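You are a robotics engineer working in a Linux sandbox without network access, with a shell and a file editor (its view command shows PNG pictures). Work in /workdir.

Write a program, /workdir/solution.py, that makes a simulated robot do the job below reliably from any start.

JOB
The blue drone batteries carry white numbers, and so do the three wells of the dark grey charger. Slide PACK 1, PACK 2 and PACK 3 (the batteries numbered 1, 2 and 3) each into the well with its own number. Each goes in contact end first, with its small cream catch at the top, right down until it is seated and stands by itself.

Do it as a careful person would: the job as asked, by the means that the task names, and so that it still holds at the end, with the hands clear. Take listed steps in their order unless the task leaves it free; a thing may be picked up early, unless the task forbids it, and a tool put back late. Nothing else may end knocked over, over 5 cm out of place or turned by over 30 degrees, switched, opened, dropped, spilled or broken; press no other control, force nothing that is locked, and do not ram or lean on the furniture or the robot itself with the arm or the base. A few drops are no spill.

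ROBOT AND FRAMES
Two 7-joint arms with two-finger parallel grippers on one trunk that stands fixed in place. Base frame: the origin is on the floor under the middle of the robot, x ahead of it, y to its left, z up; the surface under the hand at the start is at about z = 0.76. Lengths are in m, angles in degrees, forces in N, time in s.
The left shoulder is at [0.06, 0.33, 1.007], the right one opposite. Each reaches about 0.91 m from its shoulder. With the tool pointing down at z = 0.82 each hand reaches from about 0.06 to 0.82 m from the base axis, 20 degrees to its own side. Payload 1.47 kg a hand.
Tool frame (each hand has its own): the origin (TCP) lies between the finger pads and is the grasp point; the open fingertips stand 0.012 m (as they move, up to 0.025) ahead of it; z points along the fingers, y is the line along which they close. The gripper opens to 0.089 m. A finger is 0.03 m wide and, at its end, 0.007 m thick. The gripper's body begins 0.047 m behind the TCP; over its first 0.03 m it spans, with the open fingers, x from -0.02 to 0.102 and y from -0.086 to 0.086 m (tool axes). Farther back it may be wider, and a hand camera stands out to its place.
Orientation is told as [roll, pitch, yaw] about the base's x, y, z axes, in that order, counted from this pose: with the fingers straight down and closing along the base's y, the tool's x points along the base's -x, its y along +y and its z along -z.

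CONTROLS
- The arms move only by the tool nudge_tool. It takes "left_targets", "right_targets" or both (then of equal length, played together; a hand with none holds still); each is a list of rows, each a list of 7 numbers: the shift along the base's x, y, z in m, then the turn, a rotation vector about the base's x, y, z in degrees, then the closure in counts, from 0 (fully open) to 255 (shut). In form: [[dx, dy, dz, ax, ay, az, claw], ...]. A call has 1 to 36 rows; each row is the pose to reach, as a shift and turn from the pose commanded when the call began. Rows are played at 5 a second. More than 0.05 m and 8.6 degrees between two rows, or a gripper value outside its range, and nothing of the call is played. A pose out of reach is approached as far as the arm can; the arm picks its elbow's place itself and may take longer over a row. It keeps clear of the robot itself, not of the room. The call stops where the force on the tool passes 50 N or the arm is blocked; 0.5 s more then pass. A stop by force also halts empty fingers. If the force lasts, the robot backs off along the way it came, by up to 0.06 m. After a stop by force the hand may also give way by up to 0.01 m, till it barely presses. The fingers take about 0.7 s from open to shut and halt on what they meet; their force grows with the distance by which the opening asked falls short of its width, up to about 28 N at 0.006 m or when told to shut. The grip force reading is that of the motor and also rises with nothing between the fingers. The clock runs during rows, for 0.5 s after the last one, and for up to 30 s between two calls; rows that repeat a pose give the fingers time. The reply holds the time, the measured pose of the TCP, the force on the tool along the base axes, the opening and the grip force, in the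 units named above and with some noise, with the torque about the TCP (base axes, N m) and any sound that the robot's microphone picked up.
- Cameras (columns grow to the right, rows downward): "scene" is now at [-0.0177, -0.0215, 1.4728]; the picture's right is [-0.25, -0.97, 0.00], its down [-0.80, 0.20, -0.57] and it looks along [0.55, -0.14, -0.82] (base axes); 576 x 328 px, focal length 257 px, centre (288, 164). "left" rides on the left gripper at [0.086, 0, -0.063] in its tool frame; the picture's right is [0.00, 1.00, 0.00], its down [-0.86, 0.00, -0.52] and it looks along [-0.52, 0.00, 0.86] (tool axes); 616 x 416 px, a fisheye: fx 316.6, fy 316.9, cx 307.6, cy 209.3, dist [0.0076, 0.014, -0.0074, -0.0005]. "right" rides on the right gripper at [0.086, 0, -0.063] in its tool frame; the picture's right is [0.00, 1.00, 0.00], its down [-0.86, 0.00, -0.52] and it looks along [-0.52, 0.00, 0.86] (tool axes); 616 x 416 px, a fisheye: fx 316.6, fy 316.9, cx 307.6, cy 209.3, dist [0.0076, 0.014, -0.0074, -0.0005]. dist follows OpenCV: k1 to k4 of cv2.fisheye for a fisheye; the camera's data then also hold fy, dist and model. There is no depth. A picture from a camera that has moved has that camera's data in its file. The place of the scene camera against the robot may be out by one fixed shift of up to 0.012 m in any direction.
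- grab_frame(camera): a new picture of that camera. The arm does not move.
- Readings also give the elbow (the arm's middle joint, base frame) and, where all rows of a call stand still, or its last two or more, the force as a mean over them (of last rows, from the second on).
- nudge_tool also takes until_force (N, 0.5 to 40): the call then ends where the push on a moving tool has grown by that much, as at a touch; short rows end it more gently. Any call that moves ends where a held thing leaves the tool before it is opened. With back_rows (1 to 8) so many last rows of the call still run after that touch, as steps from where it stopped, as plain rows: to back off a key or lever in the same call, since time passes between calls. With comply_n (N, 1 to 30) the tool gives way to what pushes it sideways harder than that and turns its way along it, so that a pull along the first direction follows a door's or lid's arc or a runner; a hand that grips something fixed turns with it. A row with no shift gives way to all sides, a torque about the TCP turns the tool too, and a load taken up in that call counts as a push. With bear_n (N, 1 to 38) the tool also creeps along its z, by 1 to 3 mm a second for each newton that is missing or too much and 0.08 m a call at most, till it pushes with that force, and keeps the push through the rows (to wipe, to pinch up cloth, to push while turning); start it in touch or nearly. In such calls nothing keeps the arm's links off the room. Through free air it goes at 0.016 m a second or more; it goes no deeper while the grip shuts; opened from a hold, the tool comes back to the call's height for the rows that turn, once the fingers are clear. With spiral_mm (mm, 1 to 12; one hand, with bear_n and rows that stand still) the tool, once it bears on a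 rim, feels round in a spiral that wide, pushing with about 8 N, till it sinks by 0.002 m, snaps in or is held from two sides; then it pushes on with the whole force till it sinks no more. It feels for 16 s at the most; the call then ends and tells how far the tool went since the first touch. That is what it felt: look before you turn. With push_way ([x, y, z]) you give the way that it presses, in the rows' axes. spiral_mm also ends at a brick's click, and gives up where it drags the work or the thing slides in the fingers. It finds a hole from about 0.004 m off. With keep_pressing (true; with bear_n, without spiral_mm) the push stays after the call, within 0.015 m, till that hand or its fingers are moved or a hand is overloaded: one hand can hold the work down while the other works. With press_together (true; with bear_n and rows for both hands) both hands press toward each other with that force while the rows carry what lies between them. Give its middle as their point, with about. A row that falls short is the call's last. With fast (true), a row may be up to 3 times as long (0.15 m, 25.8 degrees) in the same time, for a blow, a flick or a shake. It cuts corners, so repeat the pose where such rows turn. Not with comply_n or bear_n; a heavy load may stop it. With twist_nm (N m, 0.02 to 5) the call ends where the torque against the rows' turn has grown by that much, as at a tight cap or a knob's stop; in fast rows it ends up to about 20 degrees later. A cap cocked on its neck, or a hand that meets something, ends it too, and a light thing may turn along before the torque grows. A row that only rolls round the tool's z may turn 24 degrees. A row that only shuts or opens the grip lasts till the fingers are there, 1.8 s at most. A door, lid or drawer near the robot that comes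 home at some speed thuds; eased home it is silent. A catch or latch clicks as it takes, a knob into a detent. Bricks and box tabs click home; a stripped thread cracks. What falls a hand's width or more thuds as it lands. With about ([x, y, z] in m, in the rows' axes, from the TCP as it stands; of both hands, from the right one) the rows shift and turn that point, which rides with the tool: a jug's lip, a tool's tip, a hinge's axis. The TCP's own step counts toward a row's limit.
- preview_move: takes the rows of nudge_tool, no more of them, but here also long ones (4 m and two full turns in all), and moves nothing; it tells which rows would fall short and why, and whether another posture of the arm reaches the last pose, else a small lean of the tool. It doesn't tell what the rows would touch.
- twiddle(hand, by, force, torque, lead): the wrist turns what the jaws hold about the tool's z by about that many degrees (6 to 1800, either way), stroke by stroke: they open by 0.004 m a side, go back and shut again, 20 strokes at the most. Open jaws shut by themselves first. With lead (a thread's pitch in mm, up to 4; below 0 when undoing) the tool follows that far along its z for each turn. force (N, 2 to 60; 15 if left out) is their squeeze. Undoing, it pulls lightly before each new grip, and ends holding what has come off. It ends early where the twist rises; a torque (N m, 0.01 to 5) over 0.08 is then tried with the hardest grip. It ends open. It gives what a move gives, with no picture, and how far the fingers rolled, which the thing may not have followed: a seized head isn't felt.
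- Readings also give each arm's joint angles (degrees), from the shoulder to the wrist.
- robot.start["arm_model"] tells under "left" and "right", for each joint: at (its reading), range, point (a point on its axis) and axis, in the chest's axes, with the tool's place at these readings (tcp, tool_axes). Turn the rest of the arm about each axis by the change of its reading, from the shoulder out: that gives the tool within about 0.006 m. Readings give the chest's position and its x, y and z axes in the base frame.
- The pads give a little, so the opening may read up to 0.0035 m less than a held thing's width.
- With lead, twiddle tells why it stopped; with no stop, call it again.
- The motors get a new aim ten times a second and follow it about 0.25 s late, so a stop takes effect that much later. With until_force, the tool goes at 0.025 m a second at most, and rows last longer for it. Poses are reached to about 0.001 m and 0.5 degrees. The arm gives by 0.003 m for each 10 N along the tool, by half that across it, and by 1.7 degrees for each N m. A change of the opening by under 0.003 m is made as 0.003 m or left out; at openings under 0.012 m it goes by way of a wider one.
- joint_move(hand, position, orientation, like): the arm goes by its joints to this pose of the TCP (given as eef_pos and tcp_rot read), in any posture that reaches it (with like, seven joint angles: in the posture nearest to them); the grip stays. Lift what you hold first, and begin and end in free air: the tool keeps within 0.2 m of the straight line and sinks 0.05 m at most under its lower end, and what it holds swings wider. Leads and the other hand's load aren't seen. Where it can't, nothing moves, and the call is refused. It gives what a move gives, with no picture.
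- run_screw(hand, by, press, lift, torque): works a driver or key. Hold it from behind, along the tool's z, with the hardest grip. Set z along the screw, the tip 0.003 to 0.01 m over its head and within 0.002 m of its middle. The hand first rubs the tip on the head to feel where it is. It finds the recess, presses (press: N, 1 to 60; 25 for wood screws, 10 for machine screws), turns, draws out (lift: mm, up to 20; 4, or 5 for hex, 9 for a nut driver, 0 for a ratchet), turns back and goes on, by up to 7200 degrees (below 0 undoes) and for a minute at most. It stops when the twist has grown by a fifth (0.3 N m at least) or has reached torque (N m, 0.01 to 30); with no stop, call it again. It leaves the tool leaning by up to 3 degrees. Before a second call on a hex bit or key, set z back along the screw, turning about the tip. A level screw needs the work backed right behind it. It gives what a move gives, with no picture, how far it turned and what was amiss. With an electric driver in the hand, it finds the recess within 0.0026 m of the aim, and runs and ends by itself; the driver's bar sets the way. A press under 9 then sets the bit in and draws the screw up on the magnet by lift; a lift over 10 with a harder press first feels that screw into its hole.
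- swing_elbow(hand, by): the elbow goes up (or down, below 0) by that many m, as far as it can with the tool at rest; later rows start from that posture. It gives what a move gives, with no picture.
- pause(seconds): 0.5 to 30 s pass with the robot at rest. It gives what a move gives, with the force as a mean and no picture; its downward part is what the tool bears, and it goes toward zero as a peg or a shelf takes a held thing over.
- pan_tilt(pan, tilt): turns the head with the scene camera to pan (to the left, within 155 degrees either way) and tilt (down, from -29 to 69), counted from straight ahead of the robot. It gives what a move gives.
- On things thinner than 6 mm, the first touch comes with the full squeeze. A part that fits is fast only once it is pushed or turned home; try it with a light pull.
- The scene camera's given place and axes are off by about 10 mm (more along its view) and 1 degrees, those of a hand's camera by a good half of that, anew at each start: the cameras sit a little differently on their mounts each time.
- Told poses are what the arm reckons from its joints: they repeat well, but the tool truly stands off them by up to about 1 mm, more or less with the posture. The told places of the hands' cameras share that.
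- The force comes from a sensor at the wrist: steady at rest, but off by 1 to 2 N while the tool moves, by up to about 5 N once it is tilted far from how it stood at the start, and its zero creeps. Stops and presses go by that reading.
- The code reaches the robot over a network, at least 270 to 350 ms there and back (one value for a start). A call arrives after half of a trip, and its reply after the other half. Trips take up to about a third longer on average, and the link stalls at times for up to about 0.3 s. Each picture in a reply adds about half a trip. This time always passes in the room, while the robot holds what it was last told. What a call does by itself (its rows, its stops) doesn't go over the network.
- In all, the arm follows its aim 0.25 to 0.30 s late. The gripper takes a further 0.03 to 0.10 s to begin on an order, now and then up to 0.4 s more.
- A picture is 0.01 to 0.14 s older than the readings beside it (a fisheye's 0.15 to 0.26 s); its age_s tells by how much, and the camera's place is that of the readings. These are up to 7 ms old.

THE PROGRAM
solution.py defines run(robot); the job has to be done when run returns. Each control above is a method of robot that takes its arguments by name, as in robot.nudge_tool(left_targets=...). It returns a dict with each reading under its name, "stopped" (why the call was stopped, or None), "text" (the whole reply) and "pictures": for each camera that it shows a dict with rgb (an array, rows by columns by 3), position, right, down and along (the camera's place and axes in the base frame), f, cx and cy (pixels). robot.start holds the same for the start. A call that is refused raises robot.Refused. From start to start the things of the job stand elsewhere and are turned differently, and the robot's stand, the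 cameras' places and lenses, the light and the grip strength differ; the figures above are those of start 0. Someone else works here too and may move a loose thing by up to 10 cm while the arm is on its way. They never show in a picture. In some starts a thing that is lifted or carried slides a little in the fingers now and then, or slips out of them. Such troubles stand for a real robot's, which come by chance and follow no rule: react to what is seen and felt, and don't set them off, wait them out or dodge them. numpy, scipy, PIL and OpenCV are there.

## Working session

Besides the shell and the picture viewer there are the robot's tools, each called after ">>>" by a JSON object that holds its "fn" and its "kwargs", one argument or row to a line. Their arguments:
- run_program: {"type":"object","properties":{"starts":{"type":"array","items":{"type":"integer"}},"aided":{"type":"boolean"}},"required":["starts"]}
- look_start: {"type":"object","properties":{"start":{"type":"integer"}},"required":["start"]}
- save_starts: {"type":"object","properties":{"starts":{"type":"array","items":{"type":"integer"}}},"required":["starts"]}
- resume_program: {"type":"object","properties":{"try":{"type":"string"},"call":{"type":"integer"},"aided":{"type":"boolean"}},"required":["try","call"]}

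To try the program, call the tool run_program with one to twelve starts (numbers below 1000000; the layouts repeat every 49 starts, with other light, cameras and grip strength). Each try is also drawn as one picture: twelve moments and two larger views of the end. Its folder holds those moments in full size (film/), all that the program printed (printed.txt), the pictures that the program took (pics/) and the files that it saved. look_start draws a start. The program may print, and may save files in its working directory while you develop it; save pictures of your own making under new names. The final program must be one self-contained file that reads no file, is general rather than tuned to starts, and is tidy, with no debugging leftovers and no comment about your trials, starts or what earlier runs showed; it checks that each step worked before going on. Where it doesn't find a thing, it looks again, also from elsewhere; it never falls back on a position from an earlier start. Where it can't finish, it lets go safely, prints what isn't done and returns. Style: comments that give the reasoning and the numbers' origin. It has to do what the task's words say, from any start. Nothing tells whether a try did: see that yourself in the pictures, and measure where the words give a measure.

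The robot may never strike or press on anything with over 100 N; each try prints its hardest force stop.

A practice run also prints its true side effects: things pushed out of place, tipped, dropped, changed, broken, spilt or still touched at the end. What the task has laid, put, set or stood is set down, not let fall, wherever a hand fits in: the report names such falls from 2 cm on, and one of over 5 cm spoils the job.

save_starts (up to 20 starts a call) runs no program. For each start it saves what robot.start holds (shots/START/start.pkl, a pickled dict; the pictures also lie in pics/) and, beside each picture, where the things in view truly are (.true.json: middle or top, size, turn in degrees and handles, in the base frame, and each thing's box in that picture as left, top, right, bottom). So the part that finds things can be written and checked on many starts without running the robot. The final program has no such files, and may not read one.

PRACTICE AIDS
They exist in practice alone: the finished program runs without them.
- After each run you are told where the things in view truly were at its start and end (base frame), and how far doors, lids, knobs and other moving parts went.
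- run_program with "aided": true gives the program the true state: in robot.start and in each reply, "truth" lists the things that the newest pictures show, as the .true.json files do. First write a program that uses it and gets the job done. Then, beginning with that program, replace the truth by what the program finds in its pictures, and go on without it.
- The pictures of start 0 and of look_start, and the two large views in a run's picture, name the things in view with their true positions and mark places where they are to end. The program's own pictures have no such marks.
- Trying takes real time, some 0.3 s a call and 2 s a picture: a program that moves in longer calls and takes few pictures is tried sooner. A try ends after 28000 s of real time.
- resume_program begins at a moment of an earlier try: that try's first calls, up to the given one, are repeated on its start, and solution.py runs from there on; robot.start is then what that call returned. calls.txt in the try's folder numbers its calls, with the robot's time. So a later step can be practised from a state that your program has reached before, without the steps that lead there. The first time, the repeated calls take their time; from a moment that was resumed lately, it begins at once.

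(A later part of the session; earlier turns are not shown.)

```bash
cd /workdir; cat parts/p6* parts/p7*
```

```text
# ---------------------------------------------------------------- arms

# Links and joint ranges as robot.start["arm_model"] gives them; the two arms mirror each other.
UPPER, FORE, WRIST = np.array([(0.0525, 0, 0.293), (-0.0775, 0, 0.3425), (-0.076, 0, 0.2468)])
CHAIN = [(2, 0 * Z), (1, 0 * Z), (2, 0 * Z), (1, UPPER), (2, FORE), (1, 0 * Z), (2, WRIST)]  # axis, link before it
LOW, HIGH = rad([[-175, -116, -175, -3, -175, -95, -175], [175, 118, 175, 181, 175, 178, 175]])
LEVER = np.array([0.7, 0.7, 0.5, 0.5, 0.3, 0.3, 0.15])  # how far a radian of each joint swings the hand
DOWN = np.diag([-1.0, 1, -1])  # the tool's axes at roll, pitch and yaw of zero
# Spheres that cover the left arm: joint, centre in that joint's frame, radius.
LINKS = np.array([
    (1, 0, 0, 0, .075), (2, 0, 0, .093, .06), (2, 0, 0, .183, .06), (2, .0525, 0, .293, .06),
    (2, .0525, .06, .293, .055), (3, 0, .105, 0, .055), (3, -.04, .105, .045, .05),
    (3, -.0775, .1, .085, .05), (3, -.0775, .05, .09, .05), (3, -.0775, 0, .09, .05),
    (3, -.0775, 0, .16, .045), (3, -.0775, 0, .22, .045), (4, 0, .035, -.11, .045),
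    (4, 0, .06, -.055, .04), (4, 0, .055, 0, .048), (4, 0, 0, 0, .05),
    (5, -.076, 0, 0, .05), (5, -.076, 0, .06, .045)])
UPPER_ARM, FOREARM, FROM_WRIST = slice(0, 4), slice(9, 14), slice(14, None)
# The gripper's body in the tool frame: palm, housing, flange and its knobs, box, camera, stalk.
BODY = np.array([
    (0, -.033, -.069, .022), (0, 0, -.069, .022), (0, .033, -.069, .022), (0, -.02, -.11, .037),
    (0, .02, -.11, .037), (0, 0, -.15, .04), (0, -.04, -.165, .02), (0, .04, -.165, .02),
    (-.036, 0, -.1, .025), (.087, 0, -.074, .024), (.085, 0, -.095, .02), (.055, 0, -.113, .018)])
# The arms' pedestals and the head's mast.
TRUNK = np.r_[grid([0.06], [-0.33, 0.33], [0.8, 0.9], [0.07]), grid([-0.06], [0], np.arange(0.8, 1.55, 0.1), [0.09])]
CEILING = 1.45  # no part goes above the head camera, where nothing has been looked at


def hand_spheres(opening, fine=False):
    """Spheres that cover the gripper; fine ones follow the fingers to about a millimetre."""
    half, tip = opening / 2, fingertip(opening)
    finger = [[(0, half + 0.016, tip - 0.046, 0.014), (0, half + 0.026, tip - 0.061, 0.016),
               (0, half / 2 + 0.042, tip - 0.085, 0.018)]]
    if fine:
        finger += [grid(np.linspace(-0.0115, 0.0115, 5), [half + 0.0036], [tip - 0.0035], [0.0037]),
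                   grid(np.linspace(-0.0105, 0.0105, 4), [half + 0.0045], [tip - 0.011], [0.0047]),
                   grid([-0.009, 0, 0.009], [half + 0.006], [tip - 0.022, tip - 0.033], [0.0062])]
    else:
        finger += [grid([0], [half + 0.004], [tip - 0.008, tip - 0.027], [0.016])]
    finger = np.concatenate(finger)
    return np.r_[BODY, finger, finger * [1, -1, 1, 1]]


def carry(T, spheres):
    centres = place(T, spheres[:, :3])
    return np.concatenate([centres, np.broadcast_to(spheres[:, 3:], centres.shape[:-1] + (1,))], -1)


def apart(a, b):
    """The least gap between two sets of spheres (or between each pair of a stack of sets)."""
    squares = ((a[..., :3] ** 2).sum(-1)[..., :, None] + (b[..., :3] ** 2).sum(-1)[..., None, :]
               - 2 * a[..., :3] @ np.swapaxes(b[..., :3], -1, -2))
    return (np.sqrt(abs(squares)) - a[..., :, None, 3] - b[..., None, :, 3]).min((-1, -2))


def loaded_hand(grip):
    """Spheres of a hand and its battery. A grip is the tool's pose in the battery's frame."""
    return np.r_[hand_spheres(span(grip)), carry(inv(grip), grid([-0.024, 0, 0.024], [0], [0], [0.02]))]


def closing_axis(grip):
    return abs(grip[:3, 1]).argmax()


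def span(grip):
    """The battery's size between the pads."""
    return 2 * PACK[closing_axis(grip)]


def strain(q):
    """What makes a posture bad for exact straight moves: joints within 20 degrees of their
    ends, an elbow that is nearly straight (at 23 degrees) or a wrist that is."""
    near = np.maximum(0, rad(20) - np.minimum(q - LOW, HIGH - q)).sum(-1)
    return 4 * near + 4 * np.maximum(0, rad(55) - q[..., 3]) + 2 * np.maximum(0, rad(15) - abs(q[..., 5]))


def travel(a, b):
    return norm((a - b) * (LEVER + 0.2), axis=-1)


class Arm:
    def __init__(self, hand):
        self.hand, self.side = hand, 1 if hand == "left" else -1
        self.shoulder = np.array([0.06, 0.33 * self.side, 1.007])
        self.signs = np.array([-self.side if axis == 2 else 1 for axis, _ in CHAIN])
        self.mount, self.error = MOUNT, np.zeros(6)
        self.claw, self.grip, self.parking = 0, None, None

    def take_readings(self, reply):
        self.q, self.opening = rad(reply[self.hand + "_joint angles"]), reply[self.hand + "_width"]
        R = Rotation.from_euler("xyz", reply[self.hand + "_tcp_rot"], degrees=True).as_matrix() @ DOWN
        self.T = pose(reply[self.hand + "_eef_pos"], R)

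    def frames(self, q):
        """The pose after each joint, for a posture or a stack of them; the last is the tool's."""
        T, result = pose(self.shoulder), []
        for k, (axis, link) in enumerate(CHAIN):
            T = T @ pose(link, turn(axis, q[..., k] * self.signs[k] + np.pi * (k == 6)))
            result.append(T)
        return np.stack(result, -3)

    def tool(self, q):
        return self.frames(q)[..., 6, :, :]

    def shape(self):
        return hand_spheres(self.opening) if self.grip is None else loaded_hand(self.grip)

    def spheres(self, q, hand):
        frames = self.frames(q)
        local = np.c_[LINKS[:, 1:4] * [1, self.side, 1], np.ones(len(LINKS))]
        links = np.einsum("...kij,kj->...ki", frames[..., LINKS[:, 0].astype(int), :, :], local)
        links[..., 3] = LINKS[:, 4]
        return np.concatenate([links, carry(frames[..., 6, :, :], hand)], -2)

    def stretch(self, T):
        """Shoulder to the foot of the tool's axis; the arm cannot make it more than 0.72 m."""
        return norm(T[..., :3, 3] - WRIST[2] * T[..., :3, 2] - self.shoulder, axis=-1)

    def postures(self, T):
        """All postures that put the tool at T, with the last joint in steps of 6 degrees. That
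        joint fixes the wrist's place, which gives the elbow, then the wrist, then the shoulder."""
        last = rad(np.arange(-168, 169, 6.0))
        R6 = T[:3, :3] @ turn(2, np.pi - last)
        reach = T[:3, 3] - R6 @ WRIST - self.shoulder
        seen = np.einsum("nji,nj->ni", R6, reach)
        found = []
        with np.errstate(invalid="ignore", divide="ignore"):
            elbow = np.arccos(((reach ** 2).sum(1) - UPPER @ UPPER - FORE @ FORE) / (2 * norm(UPPER) * norm(FORE)))
            elbow += np.arctan2(UPPER[0], UPPER[2]) - np.arctan2(FORE[0], FORE[2])
            bent = turn(1, -elbow) @ UPPER + FORE
            twist = np.arcsin(-seen[:, 1] / bent[:, 0])
            for roll, way in itertools.product((twist, np.pi - twist), (1, -1)):
                pitch = np.arctan2(bent[:, 0] * np.cos(roll), bent[:, 2]) - np.arctan2(seen[:, 0], seen[:, 2])
                R = R6 @ turn(1, -pitch) @ turn(2, -roll) @ turn(1, -elbow)
                found.append(np.c_[np.arctan2(way * R[:, 1, 2], way * R[:, 0, 2]), way * np.arccos(R[:, 2, 2]),
                                   np.arctan2(way * R[:, 2, 1], -way * R[:, 2, 0]), elbow, roll, pitch, last])
            q = (np.concatenate(found) * self.signs + np.pi) % (2 * np.pi) - np.pi
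        return q[((q > LOW + rad(5)) & (q < HIGH - rad(5))).all(1)]

    def follow(self, q, T):
        """The postures that a short straight move to T leads to from a stack q, and which of
        them get there (damped least squares)."""
        first = q
        for _ in range(6):
            frames = self.frames(q)
            tool, spin = frames[:, 6], np.stack([frames[:, k, :3, axis] for k, (axis, _) in enumerate(CHAIN)], 1)
            J = np.concatenate([np.cross(spin, tool[:, None, :3, 3] - frames[:, :, :3, 3]), 0.3 * spin], 2)
            J = J * self.signs[:, None]
            miss = np.c_[T[..., :3, 3] - tool[:, :3, 3], 0.15 * np.cross(tool[:, :3, :3], T[..., :3, :3], axis=-2).sum(-1)]
            q = q + (J @ np.linalg.solve(J.swapaxes(1, 2) @ J + 1e-4 * np.eye(6), miss[..., None]))[..., 0]
        inside = ((q > LOW + rad(4)) & (q < HIGH - rad(4))).all(1)
        return q, inside & (norm(miss, axis=1) < 0.001) & (abs(q - first).max(1) < 0.8) & (q[:, 3] > rad(32))

    def own_gap(self, spheres):
        """How near the arm comes to itself and the trunk."""
        return np.minimum.reduce([apart(spheres[..., FROM_WRIST, :], spheres[..., UPPER_ARM, :]),
                                  apart(spheres[..., len(LINKS):, :], spheres[..., FOREARM, :]),
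                                  apart(spheres[..., UPPER_ARM.stop:, :], TRUNK)])


# ---------------------------------------------------------------- moving

MARGIN = 0.02  # kept from the map on free moves: its cells are 0.01 m, and its depths as coarse
ROOMY = LOW + rad([8, 8, 8, 38, 8, 8, 8]), HIGH - rad(8)  # joint ranges for routes; the elbow stays bent
ROOM = (-0.3, -0.7), (0.85, 0.7)  # routes stay over this patch of floor: the survey shows little beyond it


def camera_pose(eye, heading, tilt):
    """A camera that looks down, raised by tilt towards the heading at the top of its picture."""
    return pose(eye, turn(2, heading) @ turn(1, -tilt) @ axes(-Z, -Y))


def joint_line(a, b):
    """Postures from a to b, so close together that no part moves more than 0.025 m."""
    return np.linspace(a, b, 3 + int(abs(b - a) @ LEVER / 0.025))


class Router:
    """Finds postures from an arm's own to a goal between which its joints can turn freely."""

    def __init__(self, rig, arm, goal):
        other = rig.other(arm)
        self.rig, self.arm, self.random = rig, arm, rig.random
        self.shape, self.others = arm.shape(), other.spheres(other.q, other.shape())
        self.nodes, self.legs = np.array([arm.q, goal]), {}
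        self.end_room, self.end_spheres = rig.room(arm, self.nodes, self.shape, self.others)
        ends = self.end_spheres[..., :2].reshape(-1, 2)
        self.bounds = np.minimum(ROOM[0], ends.min(0) - 0.05), np.maximum(ROOM[1], ends.max(0) + 0.05)

    def free(self, q):
        """Which postures keep the margin. Where an end of the route is tight, that margin grows
        only with the way from there."""
        room, spheres = self.rig.room(self.arm, q, self.shape, self.others)
        away = norm(spheres[:, None, :, :3] - self.end_spheres[..., :3], axis=-1)
        inside = ((spheres[..., :2] > self.bounds[0]) & (spheres[..., :2] < self.bounds[1])).all(2)
        return (inside & (room >= np.minimum(MARGIN, (self.end_room - 0.004 + 0.15 * away).min(1)))).all(1)

    def cost(self, a, b):
        """What a leg costs. A battery is carried low and, where it can be, over bare table."""
        q, space, risk = joint_line(a, b), self.rig.space, 0
        if not self.free(q).all():
            return np.inf
        if self.arm.grip is not None:
            at = (self.arm.tool(q) @ inv(self.arm.grip))[:, :3, 3]
            risk = np.mean(5 * (at[:, 2] - TABLE) + 30 * np.maximum(0, 0.05 - space.bare(at))
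                           + 10 * ~space.on_table[space.cells(at)[0][:2]])
        return travel(a, b) * (1 + risk) + 0.3

    def scatter(self, wildness):
        """Add postures near the straight way, and some with the tool right above its ends."""
        arm, (first, last) = self.arm, self.nodes[:2]
        share = self.random.uniform(-0.2, 1.2, (50, 1)).clip(0, 1)
        spread = wildness * np.sqrt(np.sin(np.pi * share).clip(0))
        q = first + share * (last - first) + spread * self.random.normal(size=(50, 7)) * (1 - LEVER)
        ends = arm.tool(self.nodes[:2])[:, :3, 3]
        spot = ends[0] + share * (ends[1] - ends[0]) + 0.2 * spread * self.random.normal(size=(50, 3))
        spot[:, 2] += self.random.uniform(0, 0.15 + 0.3 * wildness, 50)
        q = arm.follow(q, pose(spot, arm.tool(q)[:, :3, :3]))[0]
        q = q[((q > ROOMY[0]) & (q < ROOMY[1])).all(1)]
        self.nodes = np.r_[self.nodes, q[self.free(q)]]

    def grow(self):
        """Grow a tree of free legs from each end until they meet (RRT-Connect), and keep only
        the branches that do."""
        def extend(tree, target, longest):
            branch = tree[travel(np.array([branch[-1] for branch in tree]), target).argmin()]
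            share = min(1, longest / max(travel(branch[-1], target), 1e-6))
            q = joint_line(branch[-1], branch[-1] + share * (target - branch[-1]))
            count = np.logical_and.accumulate(self.free(q)).sum()
            if count > 2:
                tree.append(branch + [q[-1] if count == len(q) else q[count - 2]])
            return count > 2, count == len(q)

        trees = [[self.nodes[0]]], [[self.nodes[1]]]
        for k in range(1500):
            one, other = trees[k % 2], trees[1 - k % 2]
            if extend(one, self.random.uniform(*ROOMY), 0.7)[0] and extend(other, one[-1][-1], np.inf)[1]:
                self.nodes = np.array([*self.nodes[:2], *one[-1][1:], *other[-1][1:-1]])
                self.legs = {}
                return

    def search(self, checks):
        """A lazy road map: only the legs of the cheapest way so far are checked."""
        costs = travel(self.nodes[:, None], self.nodes) * (1 if self.arm.grip is None else 2) + 0.3
        for _ in range(checks):
            for (i, j), cost in self.legs.items():
                costs[i, j] = costs[j, i] = cost
            lengths, before = dijkstra(costs, indices=1, return_predecessors=True)
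            if np.isinf(lengths[0]):
                break
            path = [0]
            while path[-1] != 1:
                path.append(before[path[-1]])
            fresh = [(i, j) for i, j in zip(path, path[1:]) if (i, j) not in self.legs]
            if not fresh:
                return self.nodes[path[1:]]
            self.legs.update({(i, j): self.cost(self.nodes[i], self.nodes[j]) for i, j in fresh})
        return None

    def near_route(self):
        for wildness in (0.1, 0.3, 0.7):
            self.scatter(wildness)
            if (path := self.search(60)) is not None:
                break
        return path

    def any_route(self):
        self.grow()
        return self.search(400)


class Rig:
    """The robot's calls, and moves that go round what the map holds."""

    def __init__(self, robot):
        self.robot, self.space = robot, Space()
        self.arms = Arm("left"), Arm("right")
        self.random = np.random.default_rng(0)
        self.note(robot.start)

    def other(self, arm):
        return self.arms[arm is self.arms[0]]

    def holder(self):
        return next((arm for arm in self.arms if arm.grip is not None), None)

    def note(self, reply):
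        for arm in self.arms:
            arm.take_readings(reply)

    def call(self, control, **arguments):
        """Run a control and check that what was held still is. Returns whether it ran through."""
        reply = control(**arguments)
        self.note(reply)
        if reply["stopped"] and self.holder():
            self.note(self.robot.pause(seconds=0.5))  # emptied fingers need this long to shut
        for arm in self.arms:
            if arm.grip is not None and arm.opening < span(arm.grip) - 0.008:
                arm.grip = None
                raise Dropped(arm)
        return not reply["stopped"]

    def slide(self, arm, T, stride=0.02, **options):
        """A straight move; its last row is repeated so that the arm is still for a picture."""
        shift, spin = offset(arm.T, T)
        count = max(1, int(np.ceil(max(norm(shift) / stride, norm(spin) / rad(5)))))
        rows = [[*map(float, np.r_[shift, deg(spin)] * k / count), arm.claw] for k in range(1, count + 1)]
        done = self.call(self.robot.nudge_tool, **{arm.hand + "_targets": rows + rows[-1:]}, **options)
        return done and distance(arm.T, T) < 0.005

    def set_opening(self, arm, opening):
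        """The counts are those that the gripper's own width readings gave."""
        arm.claw = int(np.interp(opening, [0, 0.0188, 0.037, 0.0508, 0.068, 0.0888], [255, 200, 150, 110, 60, 0]))
        self.slide(arm, arm.T)

    def grasp(self, arm, grip):
        """Shut the fingers. The pads give, so a battery reads up to 0.0035 m less than it is."""
        self.set_opening(arm, 0)
        if -0.0045 < arm.opening - span(grip) < 0.003:
            arm.grip = grip
        return arm.grip is not None

    def release(self, arm, play=0.0035):
        arm.grip = None
        self.set_opening(arm, arm.opening + 2 * play)

    def look(self, arm):
        picture = self.robot.grab_frame(camera=arm.hand)["pictures"][arm.hand]
        view = View(picture, arm.hand, arm.opening, arm.error)
        view.mask_fingers(arm.mount)
        view.robot = np.concatenate([a.spheres(a.q, a.shape()) for a in self.arms])
        return view

    def room(self, arm, q, shape, others):
        """For each sphere of the arm, its gap from the map, the robot and the ceiling."""
        spheres = arm.spheres(q, shape)
        # The spheres overstate the arm itself; the other arm may stand 0.01 m off its plan.
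        robot = np.minimum(arm.own_gap(spheres) + 0.01, apart(spheres, others) - 0.01)
        top = CEILING - spheres[..., 2] - spheres[..., 3]
        return np.minimum(np.minimum(self.space.gap(spheres), top), robot[..., None]), spheres

    def reach(self, arm, poses, shape=BODY, near=None):
        """The postures at poses[0] from which straight moves lead through the other poses, with
        their costs, cheapest first. near: the posture that is to follow with a load, if any.
        The other arm is taken to be parked."""
        first = there = arm.postures(poses[0]) if arm.stretch(poses[0]) < 0.73 else np.zeros((0, 7))
        cost, other = np.zeros(len(first)), self.other(arm)
        others = other.spheres(other.q if other.parking is None else other.parking, hand_spheres(0.089))
        for T in poses:
            if not len(first):
                break
            there, ok = arm.follow(there, T)
            room = self.room(arm, there, shape, others)[0][:, UPPER_ARM.stop - 1:]
            # Links need more room than the hand: the arm picks its elbow's place itself.
            room[:, :len(LINKS) - UPPER_ARM.stop + 1] -= 0.008
            room = room.min(1)
            cost = np.maximum(cost, strain(there) + 100 * np.maximum(0, MARGIN - room))
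            ok &= room > 0.003
            first, there, cost = first[ok], there[ok], cost[ok]
        # Of equally good postures take those with the elbow up and near to the present one.
        cost += 0.3 * travel(first, arm.q) if near is None else travel(first, near)
        cost += 3 * np.maximum(0, 1.15 - arm.frames(first)[:, 3, 2, 3])
        return [(cost[k], first[k]) for k in np.argsort(cost)]

    def swing(self, arm, q, halvings=4):
        """Turn the joints to q. The robot refuses, or takes another posture, where the tool
        would bulge or sink much; half of such a move bulges a quarter as far."""
        T, way = arm.tool(q), arm.tool(np.linspace(arm.q, q, 11))[:, :3, 3]
        bulge = norm(way - np.linspace(way[0], way[-1], 11), axis=1).max()
        if not halvings or (bulge < 0.12 and way[:, 2].min() > way[[0, -1], 2].min() - 0.03):
            try:
                angles = Rotation.from_matrix(T[:3, :3] @ DOWN).as_euler("xyz", degrees=True)
                if not self.call(self.robot.joint_move, hand=arm.hand, position=T[:3, 3].tolist(),
                                 orientation=angles.tolist(), like=deg(q).tolist()):
                    raise Blocked(f"the {arm.hand} arm met something")
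                return
            except self.robot.Refused:
                if not halvings:
                    if not self.slide(arm, T):
                        raise Setback(f"the {arm.hand} arm does not get to its place") from None
                    return
        self.swing(arm, (arm.q + q) / 2, halvings - 1)
        self.swing(arm, q, halvings - 1)

    def route(self, arm, options):
        """A route to the first of some (cost, posture) that has one; tries only unlike ones."""
        routers = []
        for _, goal in options:
            if len(routers) < 3 and all(travel(goal, router.nodes[1]) > 0.5 for router in routers):
                routers.append(Router(self, arm, goal))
        paths = (find(router) for find in (Router.near_route, Router.any_route) for router in routers)
        return next((path for path in paths if path is not None), None)

    def go(self, arm, options):
        path = self.route(arm, options)
        if path is None and options and arm.T[2, 3] < TABLE + 0.3:
            # Stray matches in the map can shut the hand in; feel the way up out of them.
            self.slide(arm, raised(arm.T, 0.08), 0.004, until_force=4)
            path = self.route(arm, options)
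        if path is None:
            raise Setback(f"no free way for the {arm.hand} arm")
        for q in path:
            self.swing(arm, q)

    def park(self, arm):
        if arm.parking is not None and distance(arm.T, arm.tool(arm.parking)) > 0.02:
            self.go(arm, [(0, arm.parking)] + self.reach(arm, [arm.tool(arm.parking)], arm.shape()))

    def work_at(self, arm, options):
        """Clear the other arm away, then go."""
        self.park(self.other(arm))
        self.go(arm, options)

    def survey(self, shift):
        """Stereo pairs of the table from four stations an arm, moved by shift. From 0.5 m up a
        picture spans 0.7 m, and the fingers pass over things as tall as 0.3 m."""
        views = []
        for arm in self.arms:
            for x, y, tilt in ((0.36, 0.12, 5), (0.68, 0.12, 12), (0.68, 0.55, 12), (0.36, 0.55, 5)):
                eye = np.array([x, y * arm.side, TABLE + 0.5]) + shift
                T = camera_pose(eye, 0, rad(tilt)) @ inv(MOUNT)
                poses = [T, pose([0.04, 0.04 * arm.side, 0]) @ T]
                options = self.reach(arm, poses, arm.shape())
                if options:
                    self.work_at(arm, options)
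                    for T in poses:
                        self.slide(arm, T, 0.03)
                        views.append(self.look(arm))
            arm.parking = arm.q
        return views

    def chart(self, views):
        """Draw the map anew from a survey."""
        self.space = Space()
        # Flat things are lost in the depths' noise, but their outlines are harder than wood grain.
        self.space.plain = ndimage.maximum_filter(mosaic(views, roughness, TABLE, Space.CELL / 4)[0].T, 4)[::4, ::4] < 0.25
        for a, b in zip(views[::2], views[1::2]):
            self.space.add(Depth(a, b, 0.18), a.robot, 1.5)
        self.space.update()

    def inspect(self, T, heights, arms, eyes=()):
        """Three close pictures of what lies at T, from as steeply above as an arm can but 15
        degrees from earlier eyes, and their depths, which also go into the map. The longest
        baseline lies across T's x."""
        shifts = pose(np.array([(-0.007, -0.018, 0), (0.014, 0, 0), (-0.007, 0.018, 0)]) @ T[:3, :3].T)
        choices = sorted((20 * (height - heights[0]) + 5 * slant, height, slant, heading) for height in heights
                         for slant in rad([0, 12, 24, 36]) for heading in rad(np.arange(0, 360, 30)))
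        best = None
        for (price, height, slant, heading), arm in itertools.product(choices, arms):
            eye = T[:3, 3] + height * (Z - np.tan(slant) * turn(2, heading) @ X)
            price += 10 * any(unit(eye - T[:3, 3]) @ unit(other - T[:3, 3]) > np.cos(rad(15)) for other in eyes)
            if best is None or price < best[0]:
                # Aimed 10 degrees short, so that the thing shows above the fingers.
                poses = shifts @ camera_pose(eye, heading, slant - rad(10)) @ inv(arm.mount)
                options = self.reach(arm, poses, arm.shape())
                if options and (best is None or price + options[0][0] < best[0]):
                    best = price + options[0][0], arm, poses, options
        if best is None:
            raise Setback("no hand can look there")
        _, arm, poses, options = best
        self.work_at(arm, options)
        if arm.grip is None and arm.claw:
            self.set_opening(arm, 0.089)
        views = []
        for tool in poses:
            self.slide(arm, tool)
            view = self.look(arm)
            views.append(view if arm.grip is None else view.without([corners(view.tool @ inv(arm.grip))]))
        depths = close_depths(views)
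        for depth in depths:
            self.space.add(depth, views[0].robot, 1)
        self.space.update()
        return views, depths
```

```bash
cd /workdir; cat parts/p8* dev/hooks.py dev/lib.py dev/show.sh dev/build.sh
```

```text
# ---------------------------------------------------------------- grips

PAD = 0.015  # half a finger's width
LEAST_CONTACT = 45  # mm2: a strip 0.0015 m high across the pad, or a corner of 0.01 m
LEAST_GAP = -0.002  # the relief overstates things by about that much
HOVER, LOW_HOVER = 0.06, 0.006  # a battery's lower end over the rim: above its neighbours, and just clear
APPROACH = 0.06  # length of the straight move into a grip and out of it
TAKER_PLAY = 0.01  # between battery and pads as the second hand slides on


def ground_under(T):
    """The frame on the table under a lying battery, and the battery's half sizes in it."""
    ground = pose([*T[:2, 3], TABLE], axes(Z, T[:3, 0]))
    return ground, abs(ground[:3, :3].T @ T[:3, :3]) @ PACK


def contact(grips, closing):
    """The mm2 of the worse pad that lie on the flat of the battery's side, for a grip or a stack."""
    width = 2 * PACK[closing]
    pads = grid(np.arange(-0.014, PAD, 0.002), [-width / 2, width / 2], fingertip(width) - np.arange(0.001, 0.03, 0.002))
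    on = np.delete(abs(place(grips, pads)) < PACK - 0.003, closing, -1).all(-1)
    return 4.0 * np.minimum(on[..., pads[:, 1] < 0].sum(-1), on[..., pads[:, 1] > 0].sum(-1))


def askew(grip):
    """Whether the pads meet the battery's sides at an angle. That is good enough to move it."""
    return abs(grip[:3, 1]).max() < np.cos(rad(6))


def from_above(T, lengthwise, lean, pitch, flip, along, floor):
    """Grips on a battery lying at T: across or lengthwise, leaning sideways and pitched, with
    the fingertips' middle at `along` and their lowest corner `floor` above the table."""
    ground, half = ground_under(T)
    width = 2 * half[1 - lengthwise]
    tips = np.c_[along, 0 * along, floor + PAD * abs(np.sin(pitch)) + width / 2 * abs(np.sin(lean))]
    tools = backed(pose(tips, turn(0, lean) @ turn(1, pitch) @ turn(2, flip) @ DOWN), fingertip(width))
    return inv(T) @ ground @ pose(R=turn(2, np.pi / 2 * lengthwise)) @ tools


def open_grips(T):
    """A few good grips on a battery that lies clear of everything, listed as by table_grips."""
    pitch, along, flip = np.array([(*way, flip) for way in ((0, -0.016), (rad(52), 0.024)) for flip in (0, np.pi)]).T
    return [(0, k, grip, span(grip) + 0.014) for k, grip in enumerate(from_above(T, 0, 0, pitch, flip, along, 0.0035))]


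def table_grips(T, relief):
    """The grips that fit into the relief round a battery lying at T, best first, as (cost, kind,
    grip, opening). Grips of a kind are alike. A cost of 1 is as bad as 1 mm too little room."""
    found = []
    pitch, flip, along, floor = grid(rad(np.arange(-60, 61, 7.5)), [0, np.pi], np.arange(-0.036, 0.037, 0.004),
                                     [0.0035, 0.006, 0.0085, 0.011]).T
    # Leaning sideways gains reach; at 10 degrees both pads still meet the flat of the long sides.
    for lengthwise, lean in ((0, 0), (1, 0), (0, rad(10)), (0, rad(-10))):
        grips = from_above(T, lengthwise, lean, pitch, flip, along, floor)
        tools, width = inv(ground_under(T)[0]) @ T @ grips, span(grips[0])
        area, body = contact(grips, closing_axis(grips[0])), carry(tools, BODY)
        good = np.flatnonzero((area >= 1.25 * LEAST_CONTACT) & ((body[..., 2] - body[..., 3]).min(1) > 0.012))
        base = 500 / np.minimum(area.clip(1), 250) - 2 + 0.3 * abs(pitch) + 10 * abs(along) + 0.5 * lengthwise + 6 * abs(lean)
        gap = np.full(len(good), np.inf)
        for play, price in ((0.0025, 1.2), (0.004, 0.4), (0.007, 0)):  # as they shut, fingers pass the narrower ones
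            spheres = carry(tools[good], hand_spheres(width + 2 * play, fine=True))
            for share in (0, 0.5, 1) if relief.way_out.any() else (0,):
                gap = np.minimum(gap, relief.gap(spheres + np.r_[share * relief.way_out, 0]).min(1))
            cost = base[good] + price + 1000 * np.maximum(0, 0.003 - gap) + 100 * np.maximum(0, 0.008 - gap)
            found += [(c, (lengthwise, lean, pitch[k], flip[k], round(along[k] / 0.0081)), grips[k], width + 2 * play)
                      for c, k, room in zip(cost, good, gap) if room > LEAST_GAP]
    return sorted(found, key=lambda entry: entry[0])


def fit_to_insert(grip):
    """Whether a hand with this grip clears the charger and the batteries beside the well, and
    its camera sees both the battery's face and the rim from high enough to measure them."""
    eye = (grip @ MOUNT)[:3, 3]
    if closing_axis(grip) != 1 or askew(grip) or eye[0] < 0 or abs(unit(eye + PACK * X)[2]) < 0.4:
        return False
    spheres = carry(seat(0) @ grip, hand_spheres(span(grip) + 0.007, fine=True))
    for middle, half in CHARGER_BOXES:
        if (norm(np.maximum(0, abs(spheres[:, :3] - middle) - half), axis=1) - spheres[:, 3]).min() < 0.001:
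            return False
    return True


def awkwardness(grip):
    """The cost of inserting with a grip. Best is a deep grip with the tool in line with the
    battery, and the camera on the side of the label, whose print is the easiest to measure."""
    return 1.3 * np.arccos(min(-grip[0, 2], 1)) + 0.7 * ((grip @ MOUNT)[2, 3] > 0) + 150 * max(0, grip[0, 3] - 0.037)


def side_grip(x, pitch, flip):
    """A grip on the narrow sides with the fingertips 0.014 m past the point x of the long axis."""
    return backed(pose(x * X, turn(1, pitch) @ turn(2, flip) @ DOWN), fingertip(2 * PACK[1]) - 0.014)


# For inserting, the pads' middle line runs 0.011 m below the top of the catch end; or 0.003 m,
# to leave room for a hand that holds the middle. For laying down, the fingertips stop 0.005 m
# short of the lower face of the contact half.
END_GRIPS = ([side_grip(0.026, pitch, flip) for pitch, flip in grid(rad(np.arange(45, 136, 15)), (0, np.pi))]
             + [side_grip(0.034, np.pi / 2, flip) for flip in (0, np.pi)])
FLAT_GRIPS = [backed(side_grip(-0.024, pitch, flip), 0.0095) for pitch, flip in grid((0, np.pi), (0, np.pi))]


def fit_to_pass(given, taken):
    """Whether one hand can slide into the grip `taken` while the other has the grip `given`."""
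    if askew(given):
        return False
    giver = carry(given, hand_spheres(span(given) + 0.005, fine=True))
    way = taken @ pose(np.outer([0, -0.02, -0.04], Z))
    taker = carry(way, hand_spheres(span(taken) + 2 * TAKER_PLAY, fine=True)).reshape(3, -1, 4)
    shut = carry(taken, hand_spheres(span(taken), fine=True))
    return (min(apart(taker, giver).min(), apart(shut, giver)) > 0.005
            and min(apart(taker[:, :len(BODY)], giver).min(), apart(taker, giver[:len(BODY)]).min()) > 0.012)


def resting(grip):
    """How a battery can be set down from a grip: lying if the tool then still points down."""
    lying = min(turn(0, np.pi / 2 * np.arange(4)), key=lambda R: (R @ grip[:3, 2])[2])
    R = lying if (lying @ grip[:3, 2])[2] < -0.4 else seat(0)[:3, :3]
    return pose([0, 0, TABLE + abs(R[2]) @ PACK], R)


# ================================================================ DEV HOOKS
import gzip as _gz, pickle as _pk, time as _tm, traceback as _tb
np.set_printoptions(precision=4, suppress=True, linewidth=200, legacy="1.25")
_S = SimpleNamespace(t=0.0, log=[], truth=None, job=None)
def _slim(r):
    r = dict(r)
    r["pictures"] = {c: {**p, "rgb": None} for c, p in (r.get("pictures") or {}).items()}
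    return r
class _Proxy:
    def __init__(s, robot):
        s._r = robot; s.start = robot.start; s.Refused = robot.Refused; _S.log.append(("start", {}, _slim(robot.start)))
    def __getattr__(s, name):
        def f(**kw):
            try: r = getattr(s._r, name)(**kw)
            except s.Refused as e:
                _S.log.append((name, kw, str(e))); _p("REFUSED", name, str(e)[:200]); raise
            _S.log.append((name, kw, _slim(r))); _S.t = r.get("time", _S.t) or _S.t
            if r.get("truth"): _S.truth = r["truth"]
            if r.get("stopped"): _p("  stop:", name, str(r["stopped"])[11:75], [r.get(h + "_wrist_force") for h in ("left", "right")])
            for l in r.get("text", "").split("\n"):
                if "sound" in l or "heard" in l or "spiral" in l: _p("  text:", l[:200])
            return r
        return f
_S.lines = []
def _p(*a): _S.lines.append(" ".join([f"[{len(_S.log) - 1:3d} {_S.t:4.0f}]", *map(str, a)]).replace("array", ""))
def _yaw(T): return round(float(deg(np.arctan2(T[1, 0], T[0, 0]))), 1)
def _g(g): return f"p{(g[:3,3]*1e3).round(1)} z{g[:3,2].round(2)} x{g[:3,0].round(2)}"
def _wrap(owner, name, before=None, after=None):
    old = getattr(owner, name) if not isinstance(owner, dict) else owner[name]
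    def new(*a, **k):
        if before: before(*a, **k)
        t = _tm.process_time(); r = old(*a, **k); _S.dt = round(_tm.process_time() - t, 1)
        if after: after(r, *a, **k)
        return r
    if isinstance(owner, dict): owner[name] = new
    else: setattr(owner, name, new)
_G = globals()
def _pk_s(p): b = max(p.digits, key=p.digits.get); return f"({p.T[0,3]:.3f},{p.T[1,3]:.3f},{_yaw(p.T)},up{p.T[2,2]:.0f} s{p.score:.2f} #{b} {p.digits[b]:.2f}+{p.lead(b):.2f})"
_wrap(_G, "find_packs", after=lambda r, *a: _p("packs", *[_pk_s(p) for p in r]))
_wrap(_G, "find_charger", after=lambda r, *a: _p("charger", None if r is None else (r[:3, 3], _yaw(r))))
_wrap(_G, "read_wells", after=lambda r, *a: _p("wells", r))
_wrap(_G, "calibrate", after=lambda r, *a: _p("calib", *[(h, ((inv(MOUNT) @ m)[:3, 3] * 1e3).round(1), (e[:3] * 1e3).round(1), deg(e[3:]).round(2)) for h, (m, e) in r.items()]))
def _fe(r, *a, **k): _S.share = round(float(r[1]), 2); _S.fit = r[0]
_wrap(_G, "fit_edges", after=_fe)
def _ec(r, v, d, p, w):
    if len(p) == 1: _S.sc.append(round(float(r[0]), 2))
_wrap(_G, "edge_contrast", after=_ec)
def _pc(r, v, poses, *a):
    import sys
    if sys._getframe(2).f_code.co_name == "pick": _p("  between", round(float(r[0]), 2), ((inv(poses[0]) @ v.tool)[:3, 3] * 1e3).round(1))
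_wrap(_G, "pack_contrast", after=_pc)
_S.sc = []
_wrap(_G, "fit_held", before=lambda *a: setattr(_S, "sc", []), after=lambda r, v, E, *a, **k: _p("  held", v.hand, "SLID" if r[1] else "", _S.sc[0], max(_S.sc), None if r[0] is None else [(x * s).round(1) for x, s in zip(offset(np.eye(4), inv(E) @ r[0]), (1e3, 57.3))]))
_wrap(_G, "stands_in", after=lambda r, v, T, n: _p("  stands", n, r, _S.share, ((inv(T) @ _S.fit)[:3, 3] * 1e3).round(1)))
def _fl(r, views, T, reach):
    if len(views) == 1 and reach == 10: _p("  pregrasp", round(r[1], 2), ((inv(T) @ r[0])[:3, 3] * 1e3).round(1), round(_yaw(inv(T) @ r[0]), 1))
_wrap(_G, "fit_lying", after=_fl)
def _fc(r, views, T, filled, reach, wells=None):
    if wells: _p("  chfit", round(r[1], 2), ((inv(T) @ r[0])[:3, 3] * 1e3).round(1), _yaw(inv(T) @ r[0]))
_wrap(_G, "fit_charger", after=_fc)
_wrap(Rig, "route", after=lambda r, s, arm, goal: (r is None or len(r) > 4 or _S.dt > 3) and _p("  route", arm.hand, None if r is None else len(r), _S.dt, "s"))
def _sw(r, s, arm, q, halvings=4):
    if abs(arm.q - q).max() > rad(8): _p("  posture off", arm.hand, deg(arm.q - q).round(), deg(q).round())
_wrap(Rig, "swing", after=_sw)
_wrap(Rig, "inspect", after=lambda r, s, T, *a: _p("inspected", r[0][0].hand, T[:2, 3].round(3), "eye", (r[0][0].T[:3, 3] - T[:3, 3]).round(2), _S.dt, "s"))
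_wrap(Rig, "grasp", after=lambda r, s, arm, g: _p("  grasp", arm.hand, r, arm.opening))
_S.relief = None
_wrap(_G, "table_grips", before=lambda T, relief: setattr(_S, "relief", relief))
def _state(s, **k):
    sp = {n: v for n, v in s.space.__dict__.items() if n not in ("centres", "field")}
    st = dict(space=sp, arms=[a.__dict__ for a in s.arms], goal=None, charger=s.charger, wells=s.wells, seated=s.seated, packs=[p.__dict__ for p in s.packs or []], at=len(_S.log) - 1, **k)
    if _S.live: _gz.open(f"st_{st['at']}.gz", "wb", 3).write(_pk.dumps(st))
def _pp(r, s, T, grips, n, tk):
    relief, _S.relief = _S.relief, None
    if relief:
        _state(s, T=T, number=n)
        _p("plan", n, r and f"{r.arm.hand} cost {r.cost:.1f} fin {r.finish:.1f} open {r.opening*1e3:.0f} {_g(r.grip)} gap {1e3 * relief.gap(carry(inv(ground_under(T)[0]) @ T @ r.grip, hand_spheres(r.opening, True))).min():.1f} area {contact(r.grip, closing_axis(r.grip)):.0f}", *(["OUT", (relief.way_out * 1e3).round()] if relief.way_out.any() else []), "takings", {a.hand: [round(float(c[0]), 1) for c in t[:2]] for a, t in tk.items()}, _S.dt, "s")
_wrap(Job, "plan_pick", after=_pp)
_wrap(Job, "plan_meeting", after=lambda r, s, g, tk, on: _p("meeting", _g(tk), r and (round(r[0], 1), (g.tool(r[1]) @ inv(g.grip))[:3, 3].round(2)), _S.dt, "s"))
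_wrap(Job, "lay_down", after=lambda r, s, *a, **k: _p("laid down", s.packs[-1].T[:2, 3], _yaw(s.packs[-1].T), _S.dt, "s"))
_wrap(Job, "insert", before=lambda s, arm, n, o: _p("insert", n, arm.hand, _g(arm.grip), round(o[0][0], 1)))
_wrap(Job, "lower", after=lambda r, s, arm, home: _p("  lowered", r, ((arm.T - home)[:3, 3] * 1e3).round(1), "F", _S.log[-1][2].get(arm.hand + "_wrist_force")))
_wrap(Router, "any_route", after=lambda r, s: _p("  rrt", s.arm.hand, None if r is None else s.arm.tool(r)[:, :3, 3].round(2).tolist()))
_wrap(Job, "work", before=lambda s: setattr(_S, "job", s))
def _tag(r, s, arm): r.at = len(_S.log) - 1
_wrap(Rig, "look", after=_tag)
def _vs(v): return [_vs(x) for x in v] if isinstance(v, list) else dict(at=v.at, hand=v.hand, opening=v.opening, error=v.error, tool=v.tool, robot=v.robot, free=cv2.imencode(".png", v.free, [cv2.IMWRITE_PNG_COMPRESSION, 6])[1])
_S.cases = []
def _rec(name, only=None):
    def f(r, v, *a, **k):
        if only is None or only(v, *a): _S.cases.append((name, len(_S.log) - 1, _vs(v), copy.deepcopy(a), k, [(p.T, p.score, p.digits) for p in r] if name == "find_packs" else r))
    _wrap(_G, name, after=f)
for _n in ("fit_held", "stands_in", "find_packs", "find_charger", "read_wells"): _rec(_n)
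_rec("fit_lying", lambda v, T, reach: len(v) == 1 and reach == 10)
_rec("fit_charger", lambda v, T, f, r, w=None: bool(w))
class _Abort(Exception): pass
_S.setbacks = 0
def _sb(s, *a):
    Exception.__init__(s, *a); _S.setbacks += 1; _p("SETBACK", *a); _S.job.space and _state(_S.job, why=a)
    if _S.setbacks > _LIMIT or _S.t > 900: raise _Abort("dev limit")
_LIMIT = 5
Setback.__init__ = _sb
_run = run
def run(robot):
    _S.live = type(robot).__name__ != "Replay"
    try: _run(_Proxy(robot))
    except _Abort: print("ABORTED")
    except Exception: print(_tb.format_exc())
    finally:
        _p("end")
        if type(robot).__name__ == "Replay": print(*_S.lines, sep="\n")
        else: open("dev.txt", "w").write("\n".join(_S.lines) + "\n"); _pk.dump(_S.log, open("log.pkl", "wb")); _pk.dump(_S.cases, open("cases.pkl", "wb"))
import sys,glob,pickle,time
sys.path.insert(0,'/workdir/dev')
from mont import mont
_src=''.join(open(f).read() for f in sorted(glob.glob('/workdir/parts/p*.py')))
open('/tmp/all.py','w').write(_src)
exec(compile(_src,'/tmp/all.py','exec'))
np.set_printoptions(precision=4,suppress=True,linewidth=160)
def oldviews(run,tag=None,cal=None):
    L=pickle.load(open(f'/workdir/runs/{run}/log.pkl','rb'));V=[]
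    for l in L:
        if l['cam']=='scene' or (tag and l['tag']!=tag): V.append(None);continue
        v=View(l['pic'],l['cam'],l['st'][l['cam']+'_width'],cal[l['cam']][1] if cal else np.zeros(6));v.l=l
        if cal: v.mask_fingers(cal[l['cam']][0])
        V.append(v)
    return [v for v in V if v] if tag else V
def draw(view,T,model,scale=3,box=None,img=None,col=(0,0,255),gamma=0.7):
    if img is None:
        img=(255*(view.rgb[...,::-1]/255)**gamma).astype(np.uint8);img=cv2.resize(img,None,fx=scale,fy=scale,interpolation=cv2.INTER_CUBIC)
    for u in view.project(place(T,model[:,:3])): cv2.circle(img,tuple(int(round(c)) for c in (u+0.5)*scale-0.5),1,col,-1)
    if box is not None:
        c=view.project(place(T,model[:,:3])).mean(0)*scale;x=int(np.clip(c[0]-box[0]/2,0,img.shape[1]-box[0]));y=int(np.clip(c[1]-box[1]/2,0,img.shape[0]-box[1]));return img[y:y+box[1],x:x+box[0]]
    return img
def rundir(r): return f'/workdir/runs/{r}'
_LOGS={}
def getlog(r):
    if r not in _LOGS:
        if len(_LOGS)>2: _LOGS.clear()
        _LOGS[r]=L=pickle.load(open(rundir(r)+'/log.pkl','rb'))
        fs=[f for f in sorted(glob.glob(rundir(r)+'/pics/*.png'),key=lambda f:int(f.split('/')[-1].split('_')[0])) if '/000_' not in f]
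        gs=[l for l in L if l[0]=='grab_frame']
        for l,f in zip(gs[::-1],fs[::-1]): l[2]['pictures'][l[1]['camera']]['rgb']=f
    return _LOGS[r]
def fat(rep):
    rep=dict(rep);rep['pictures']={c:{**p,'rgb':p['rgb'] and cv2.imread(p['rgb'])[...,::-1].copy()} for c,p in rep['pictures'].items()};return rep
def mkview(r,d):
    if isinstance(d,list): return [mkview(r,x) for x in d]
    rep=fat(getlog(r)[d['at']][2]);v=View(rep['pictures'][d['hand']],d['hand'],d['opening'],d['error']);v.tool=d['tool'];v.robot=d['robot'];v.free=cv2.imdecode(d['free'],0);v.at=d['at'];v.truth=rep.get('truth');return v
def cases(r,name=None,at=None):
    for c in pickle.load(open(rundir(r)+'/cases.pkl','rb')):
        if (name is None or c[0]==name) and (at is None or c[1] in at): yield SimpleNamespace(name=c[0],at=c[1],v=mkview(r,c[2]),a=c[3],k=c[4],r=c[5],run=r)
def pic(r,at):
    while getlog(r)[at][0]!='grab_frame': at-=1
    return list(fat(getlog(r)[at][2])['pictures'].values())[0]['rgb'][...,::-1]
class Stop(BaseException): pass
class Replay:
    replay=True
    class Refused(Exception): pass
    def __init__(s,r,until=1e9): s.L=getlog(r);s.i=0;s.start=fat(s.L[0][2]);s.until=until
    def __getattr__(s,name):
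        def f(**kw):
            s.i+=1
            if s.i>s.until or s.i>=len(s.L): raise Stop()
            n,k,rep=s.L[s.i]
            if n!=name: print('DIVERGED',s.i,n,name);raise Stop()
            if isinstance(rep,str): raise s.Refused(rep)
            return fat(rep)
        return f
def replay(r,until=1e9,quiet=True,pre=None):
    """Run the run's own program against its log; returns its globals (job in ['_S'].job)."""
    import io,contextlib
    src=open(rundir(r)+'/solution.py').read().split('# ================================================================ DEV HOOKS')[0]+open('/workdir/dev/hooks.py').read()
    G={};open('/tmp/rep.py','w').write(src);exec(compile(src,'/tmp/rep.py','exec'),G);G['_LIMIT']=99
    if pre: pre(G)
    with contextlib.redirect_stdout(io.StringIO()) if quiet else contextlib.nullcontext():
        try: G['run'](Replay(r,until))
        except Stop: pass
    return G
def zoom(view,marks,scale=3,box=(600,600),gamma=0.7):
    img=(255*(view.rgb[...,::-1]/255)**gamma).astype(np.uint8);img=cv2.resize(img,None,fx=scale,fy=scale,interpolation=cv2.INTER_CUBIC)
    cs,_=cv2.findContours(cv2.resize(view.free,None,fx=scale,fy=scale,interpolation=0),cv2.RETR_LIST,cv2.CHAIN_APPROX_SIMPLE);cv2.drawContours(img,cs,-1,(255,128,0),1)
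    for T,m,col in marks: draw(view,T,m,scale,None,img,col)
    if box is None: return img
    c=view.project(place(marks[0][0],marks[0][1][:,:3])).mean(0)*scale;x=int(np.clip(c[0]-box[0]/2,0,img.shape[1]-box[0]));y=int(np.clip(c[1]-box[1]/2,0,img.shape[0]-box[1]));return img[y:y+box[1],x:x+box[0]]
def dumpstate(r,u,f=None,pre=None):
    G=replay(r,u,pre=pre);job=G['_S'].job
    st=dict(space=job.space.__dict__,arms=[a.__dict__ for a in job.arms],goal=G.get('goal'),charger=job.charger,wells=job.wells,seated=job.seated,packs=[p.__dict__ for p in job.packs or []])
    pickle.dump(st,open(f or f'/tmp/st_{r}.pkl','wb'))
def readstate(r):
    import gzip,os
    if r.endswith('.pkl'): return pickle.load(open(r,'rb'))
    if os.path.exists(f'/tmp/st_{r}.pkl'): return pickle.load(open(f'/tmp/st_{r}.pkl','rb'))
    if os.path.exists(f'/tmp/pl/{r}.pkl'): return pickle.load(open(f'/tmp/pl/{r}.pkl','rb'))
    run,at=r.rsplit('_',1);st=pickle.load(gzip.open(f'/workdir/runs/{run}/st_{at}.gz'));st['run']=run;return st
def loadstate(r):
    st=readstate(r)
    rob=Replay('013_start0');job=Job(rob);job.space.__dict__.update(st['space']);job.space.measure(job.space.solid)
    for a,d in zip(job.arms,st['arms']): a.__dict__.update(d)
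    job.charger,job.wells,job.seated,job.goal=st['charger'],st['wells'],st['seated'],st['goal']
    job.packs=[]
    for d in st['packs']:
        p=Pack.__new__(Pack);p.__dict__.update(d);job.packs.append(p)
    return job
def topview(job,sets=(),s=500):
    sp=job.space;h=(sp.solid*np.arange(sp.SHAPE[2])).max(2);img=cv2.applyColorMap(np.clip(h*8,0,255).astype(np.uint8),cv2.COLORMAP_TURBO);img[(h==0)]=(200,200,200);img[(h==0)&~sp.on_table]=(255,255,255);img[(h==0)&sp.on_table&~sp.plain]=(150,150,150)
    k=s//100;img=cv2.resize(img[::-1,::-1],None,fx=k,fy=k,interpolation=0);img=np.pad(img,((0,int(.35*s)),(0,0),(0,0)),constant_values=255)
    for S,col in sets:
        for x,y,z,r in S: cv2.circle(img,(int((1.105-y)*s),int((1.195-x)*s)),int(r*s),col,1)
    return img
def planstate(f):
    st=readstate(f);job=loadstate(f);T=st['T']
    views=next(cases(st['run'],'find_packs',(st['at'],))).v
    depths=close_depths(views)
    return job,T,st['number'],views,Relief(job.space,views,depths,*ground_under(T))
def reliefpic(T,relief,views,plan=None,s=2):
    g,half=ground_under(T);xs=(np.arange(171)-85)*relief.CELL
    rgb=read(views[1].rgb,views[1].project(plane(raised(g,0.012),*[np.linspace(xs[0],xs[-1],171*s)]*2)))[...,::-1]
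    h=cv2.applyColorMap(np.clip(relief.height.T*3500,0,255).astype(np.uint8),cv2.COLORMAP_TURBO);h=cv2.resize(h,None,fx=s,fy=s,interpolation=0)
    m=cv2.resize((relief.height.T>0).astype(np.uint8),None,fx=s,fy=s,interpolation=0)>0
    img=rgb.copy();img[m]=(0.35*rgb[m]+0.65*h[m]).astype(np.uint8);px=lambda p:tuple(int((c/relief.CELL+85.5)*s) for c in p[:2])
    cv2.rectangle(img,px(-half),px(half),(255,255,255),1);cv2.line(img,px([0,0]),px(relief.way_out),(0,0,255),2)
    for a in (1,-1): cv2.line(img,px([0,0]),px(0.1*unit(place(inv(g),np.array([[0.06,0.33*a,0.76]]))[0])),(0,160,0) if a>0 else (160,0,0),1)
    if plan:
        for x in carry(inv(g)@T@plan.grip,hand_spheres(plan.opening,True))[12:]: 
            if x[3]<0.015: cv2.circle(img,px(x),int(x[3]/relief.CELL*s),(255,0,255),1)
    return img[::-1].copy()
def gs(g): return f"p{(g[:3,3]*1e3).round()} z{g[:3,2].round(2)}"
#!/bin/bash
# show.sh run start [from to]
grep -v "chfit 0.[6-9]\|chfit 1.0\|lowered True\|grasp .* True\|meeting.*(\|calib\|] charger ((\|wells {\|posture off\|held [a-z]*  0\.[6-9]\|pregrasp 0.[789]\|between 0.[6-9]\|stands . True" /workdir/runs/$(printf %03d $1)_start$2/dev.txt | awk -v a=${3:-0} -v b=${4:-9999} '{n=substr($0,2,3)+0; if(n>=a&&n<=b)print}' | sed 's/  */ /g; s/-0\. /0 /g; s/ takings.*} / /; s/stop: nudge_tool/stop/; s/the force on the tool changed by as much a.*\[\[/until [[/' | cut -c1-${W:-190}
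#!/bin/bash
cd /workdir; cat parts/p*.py > solution.py; [ "$1" = final ] || cat dev/hooks.py >> solution.py; python -m py_compile solution.py && wc -l solution.py
```

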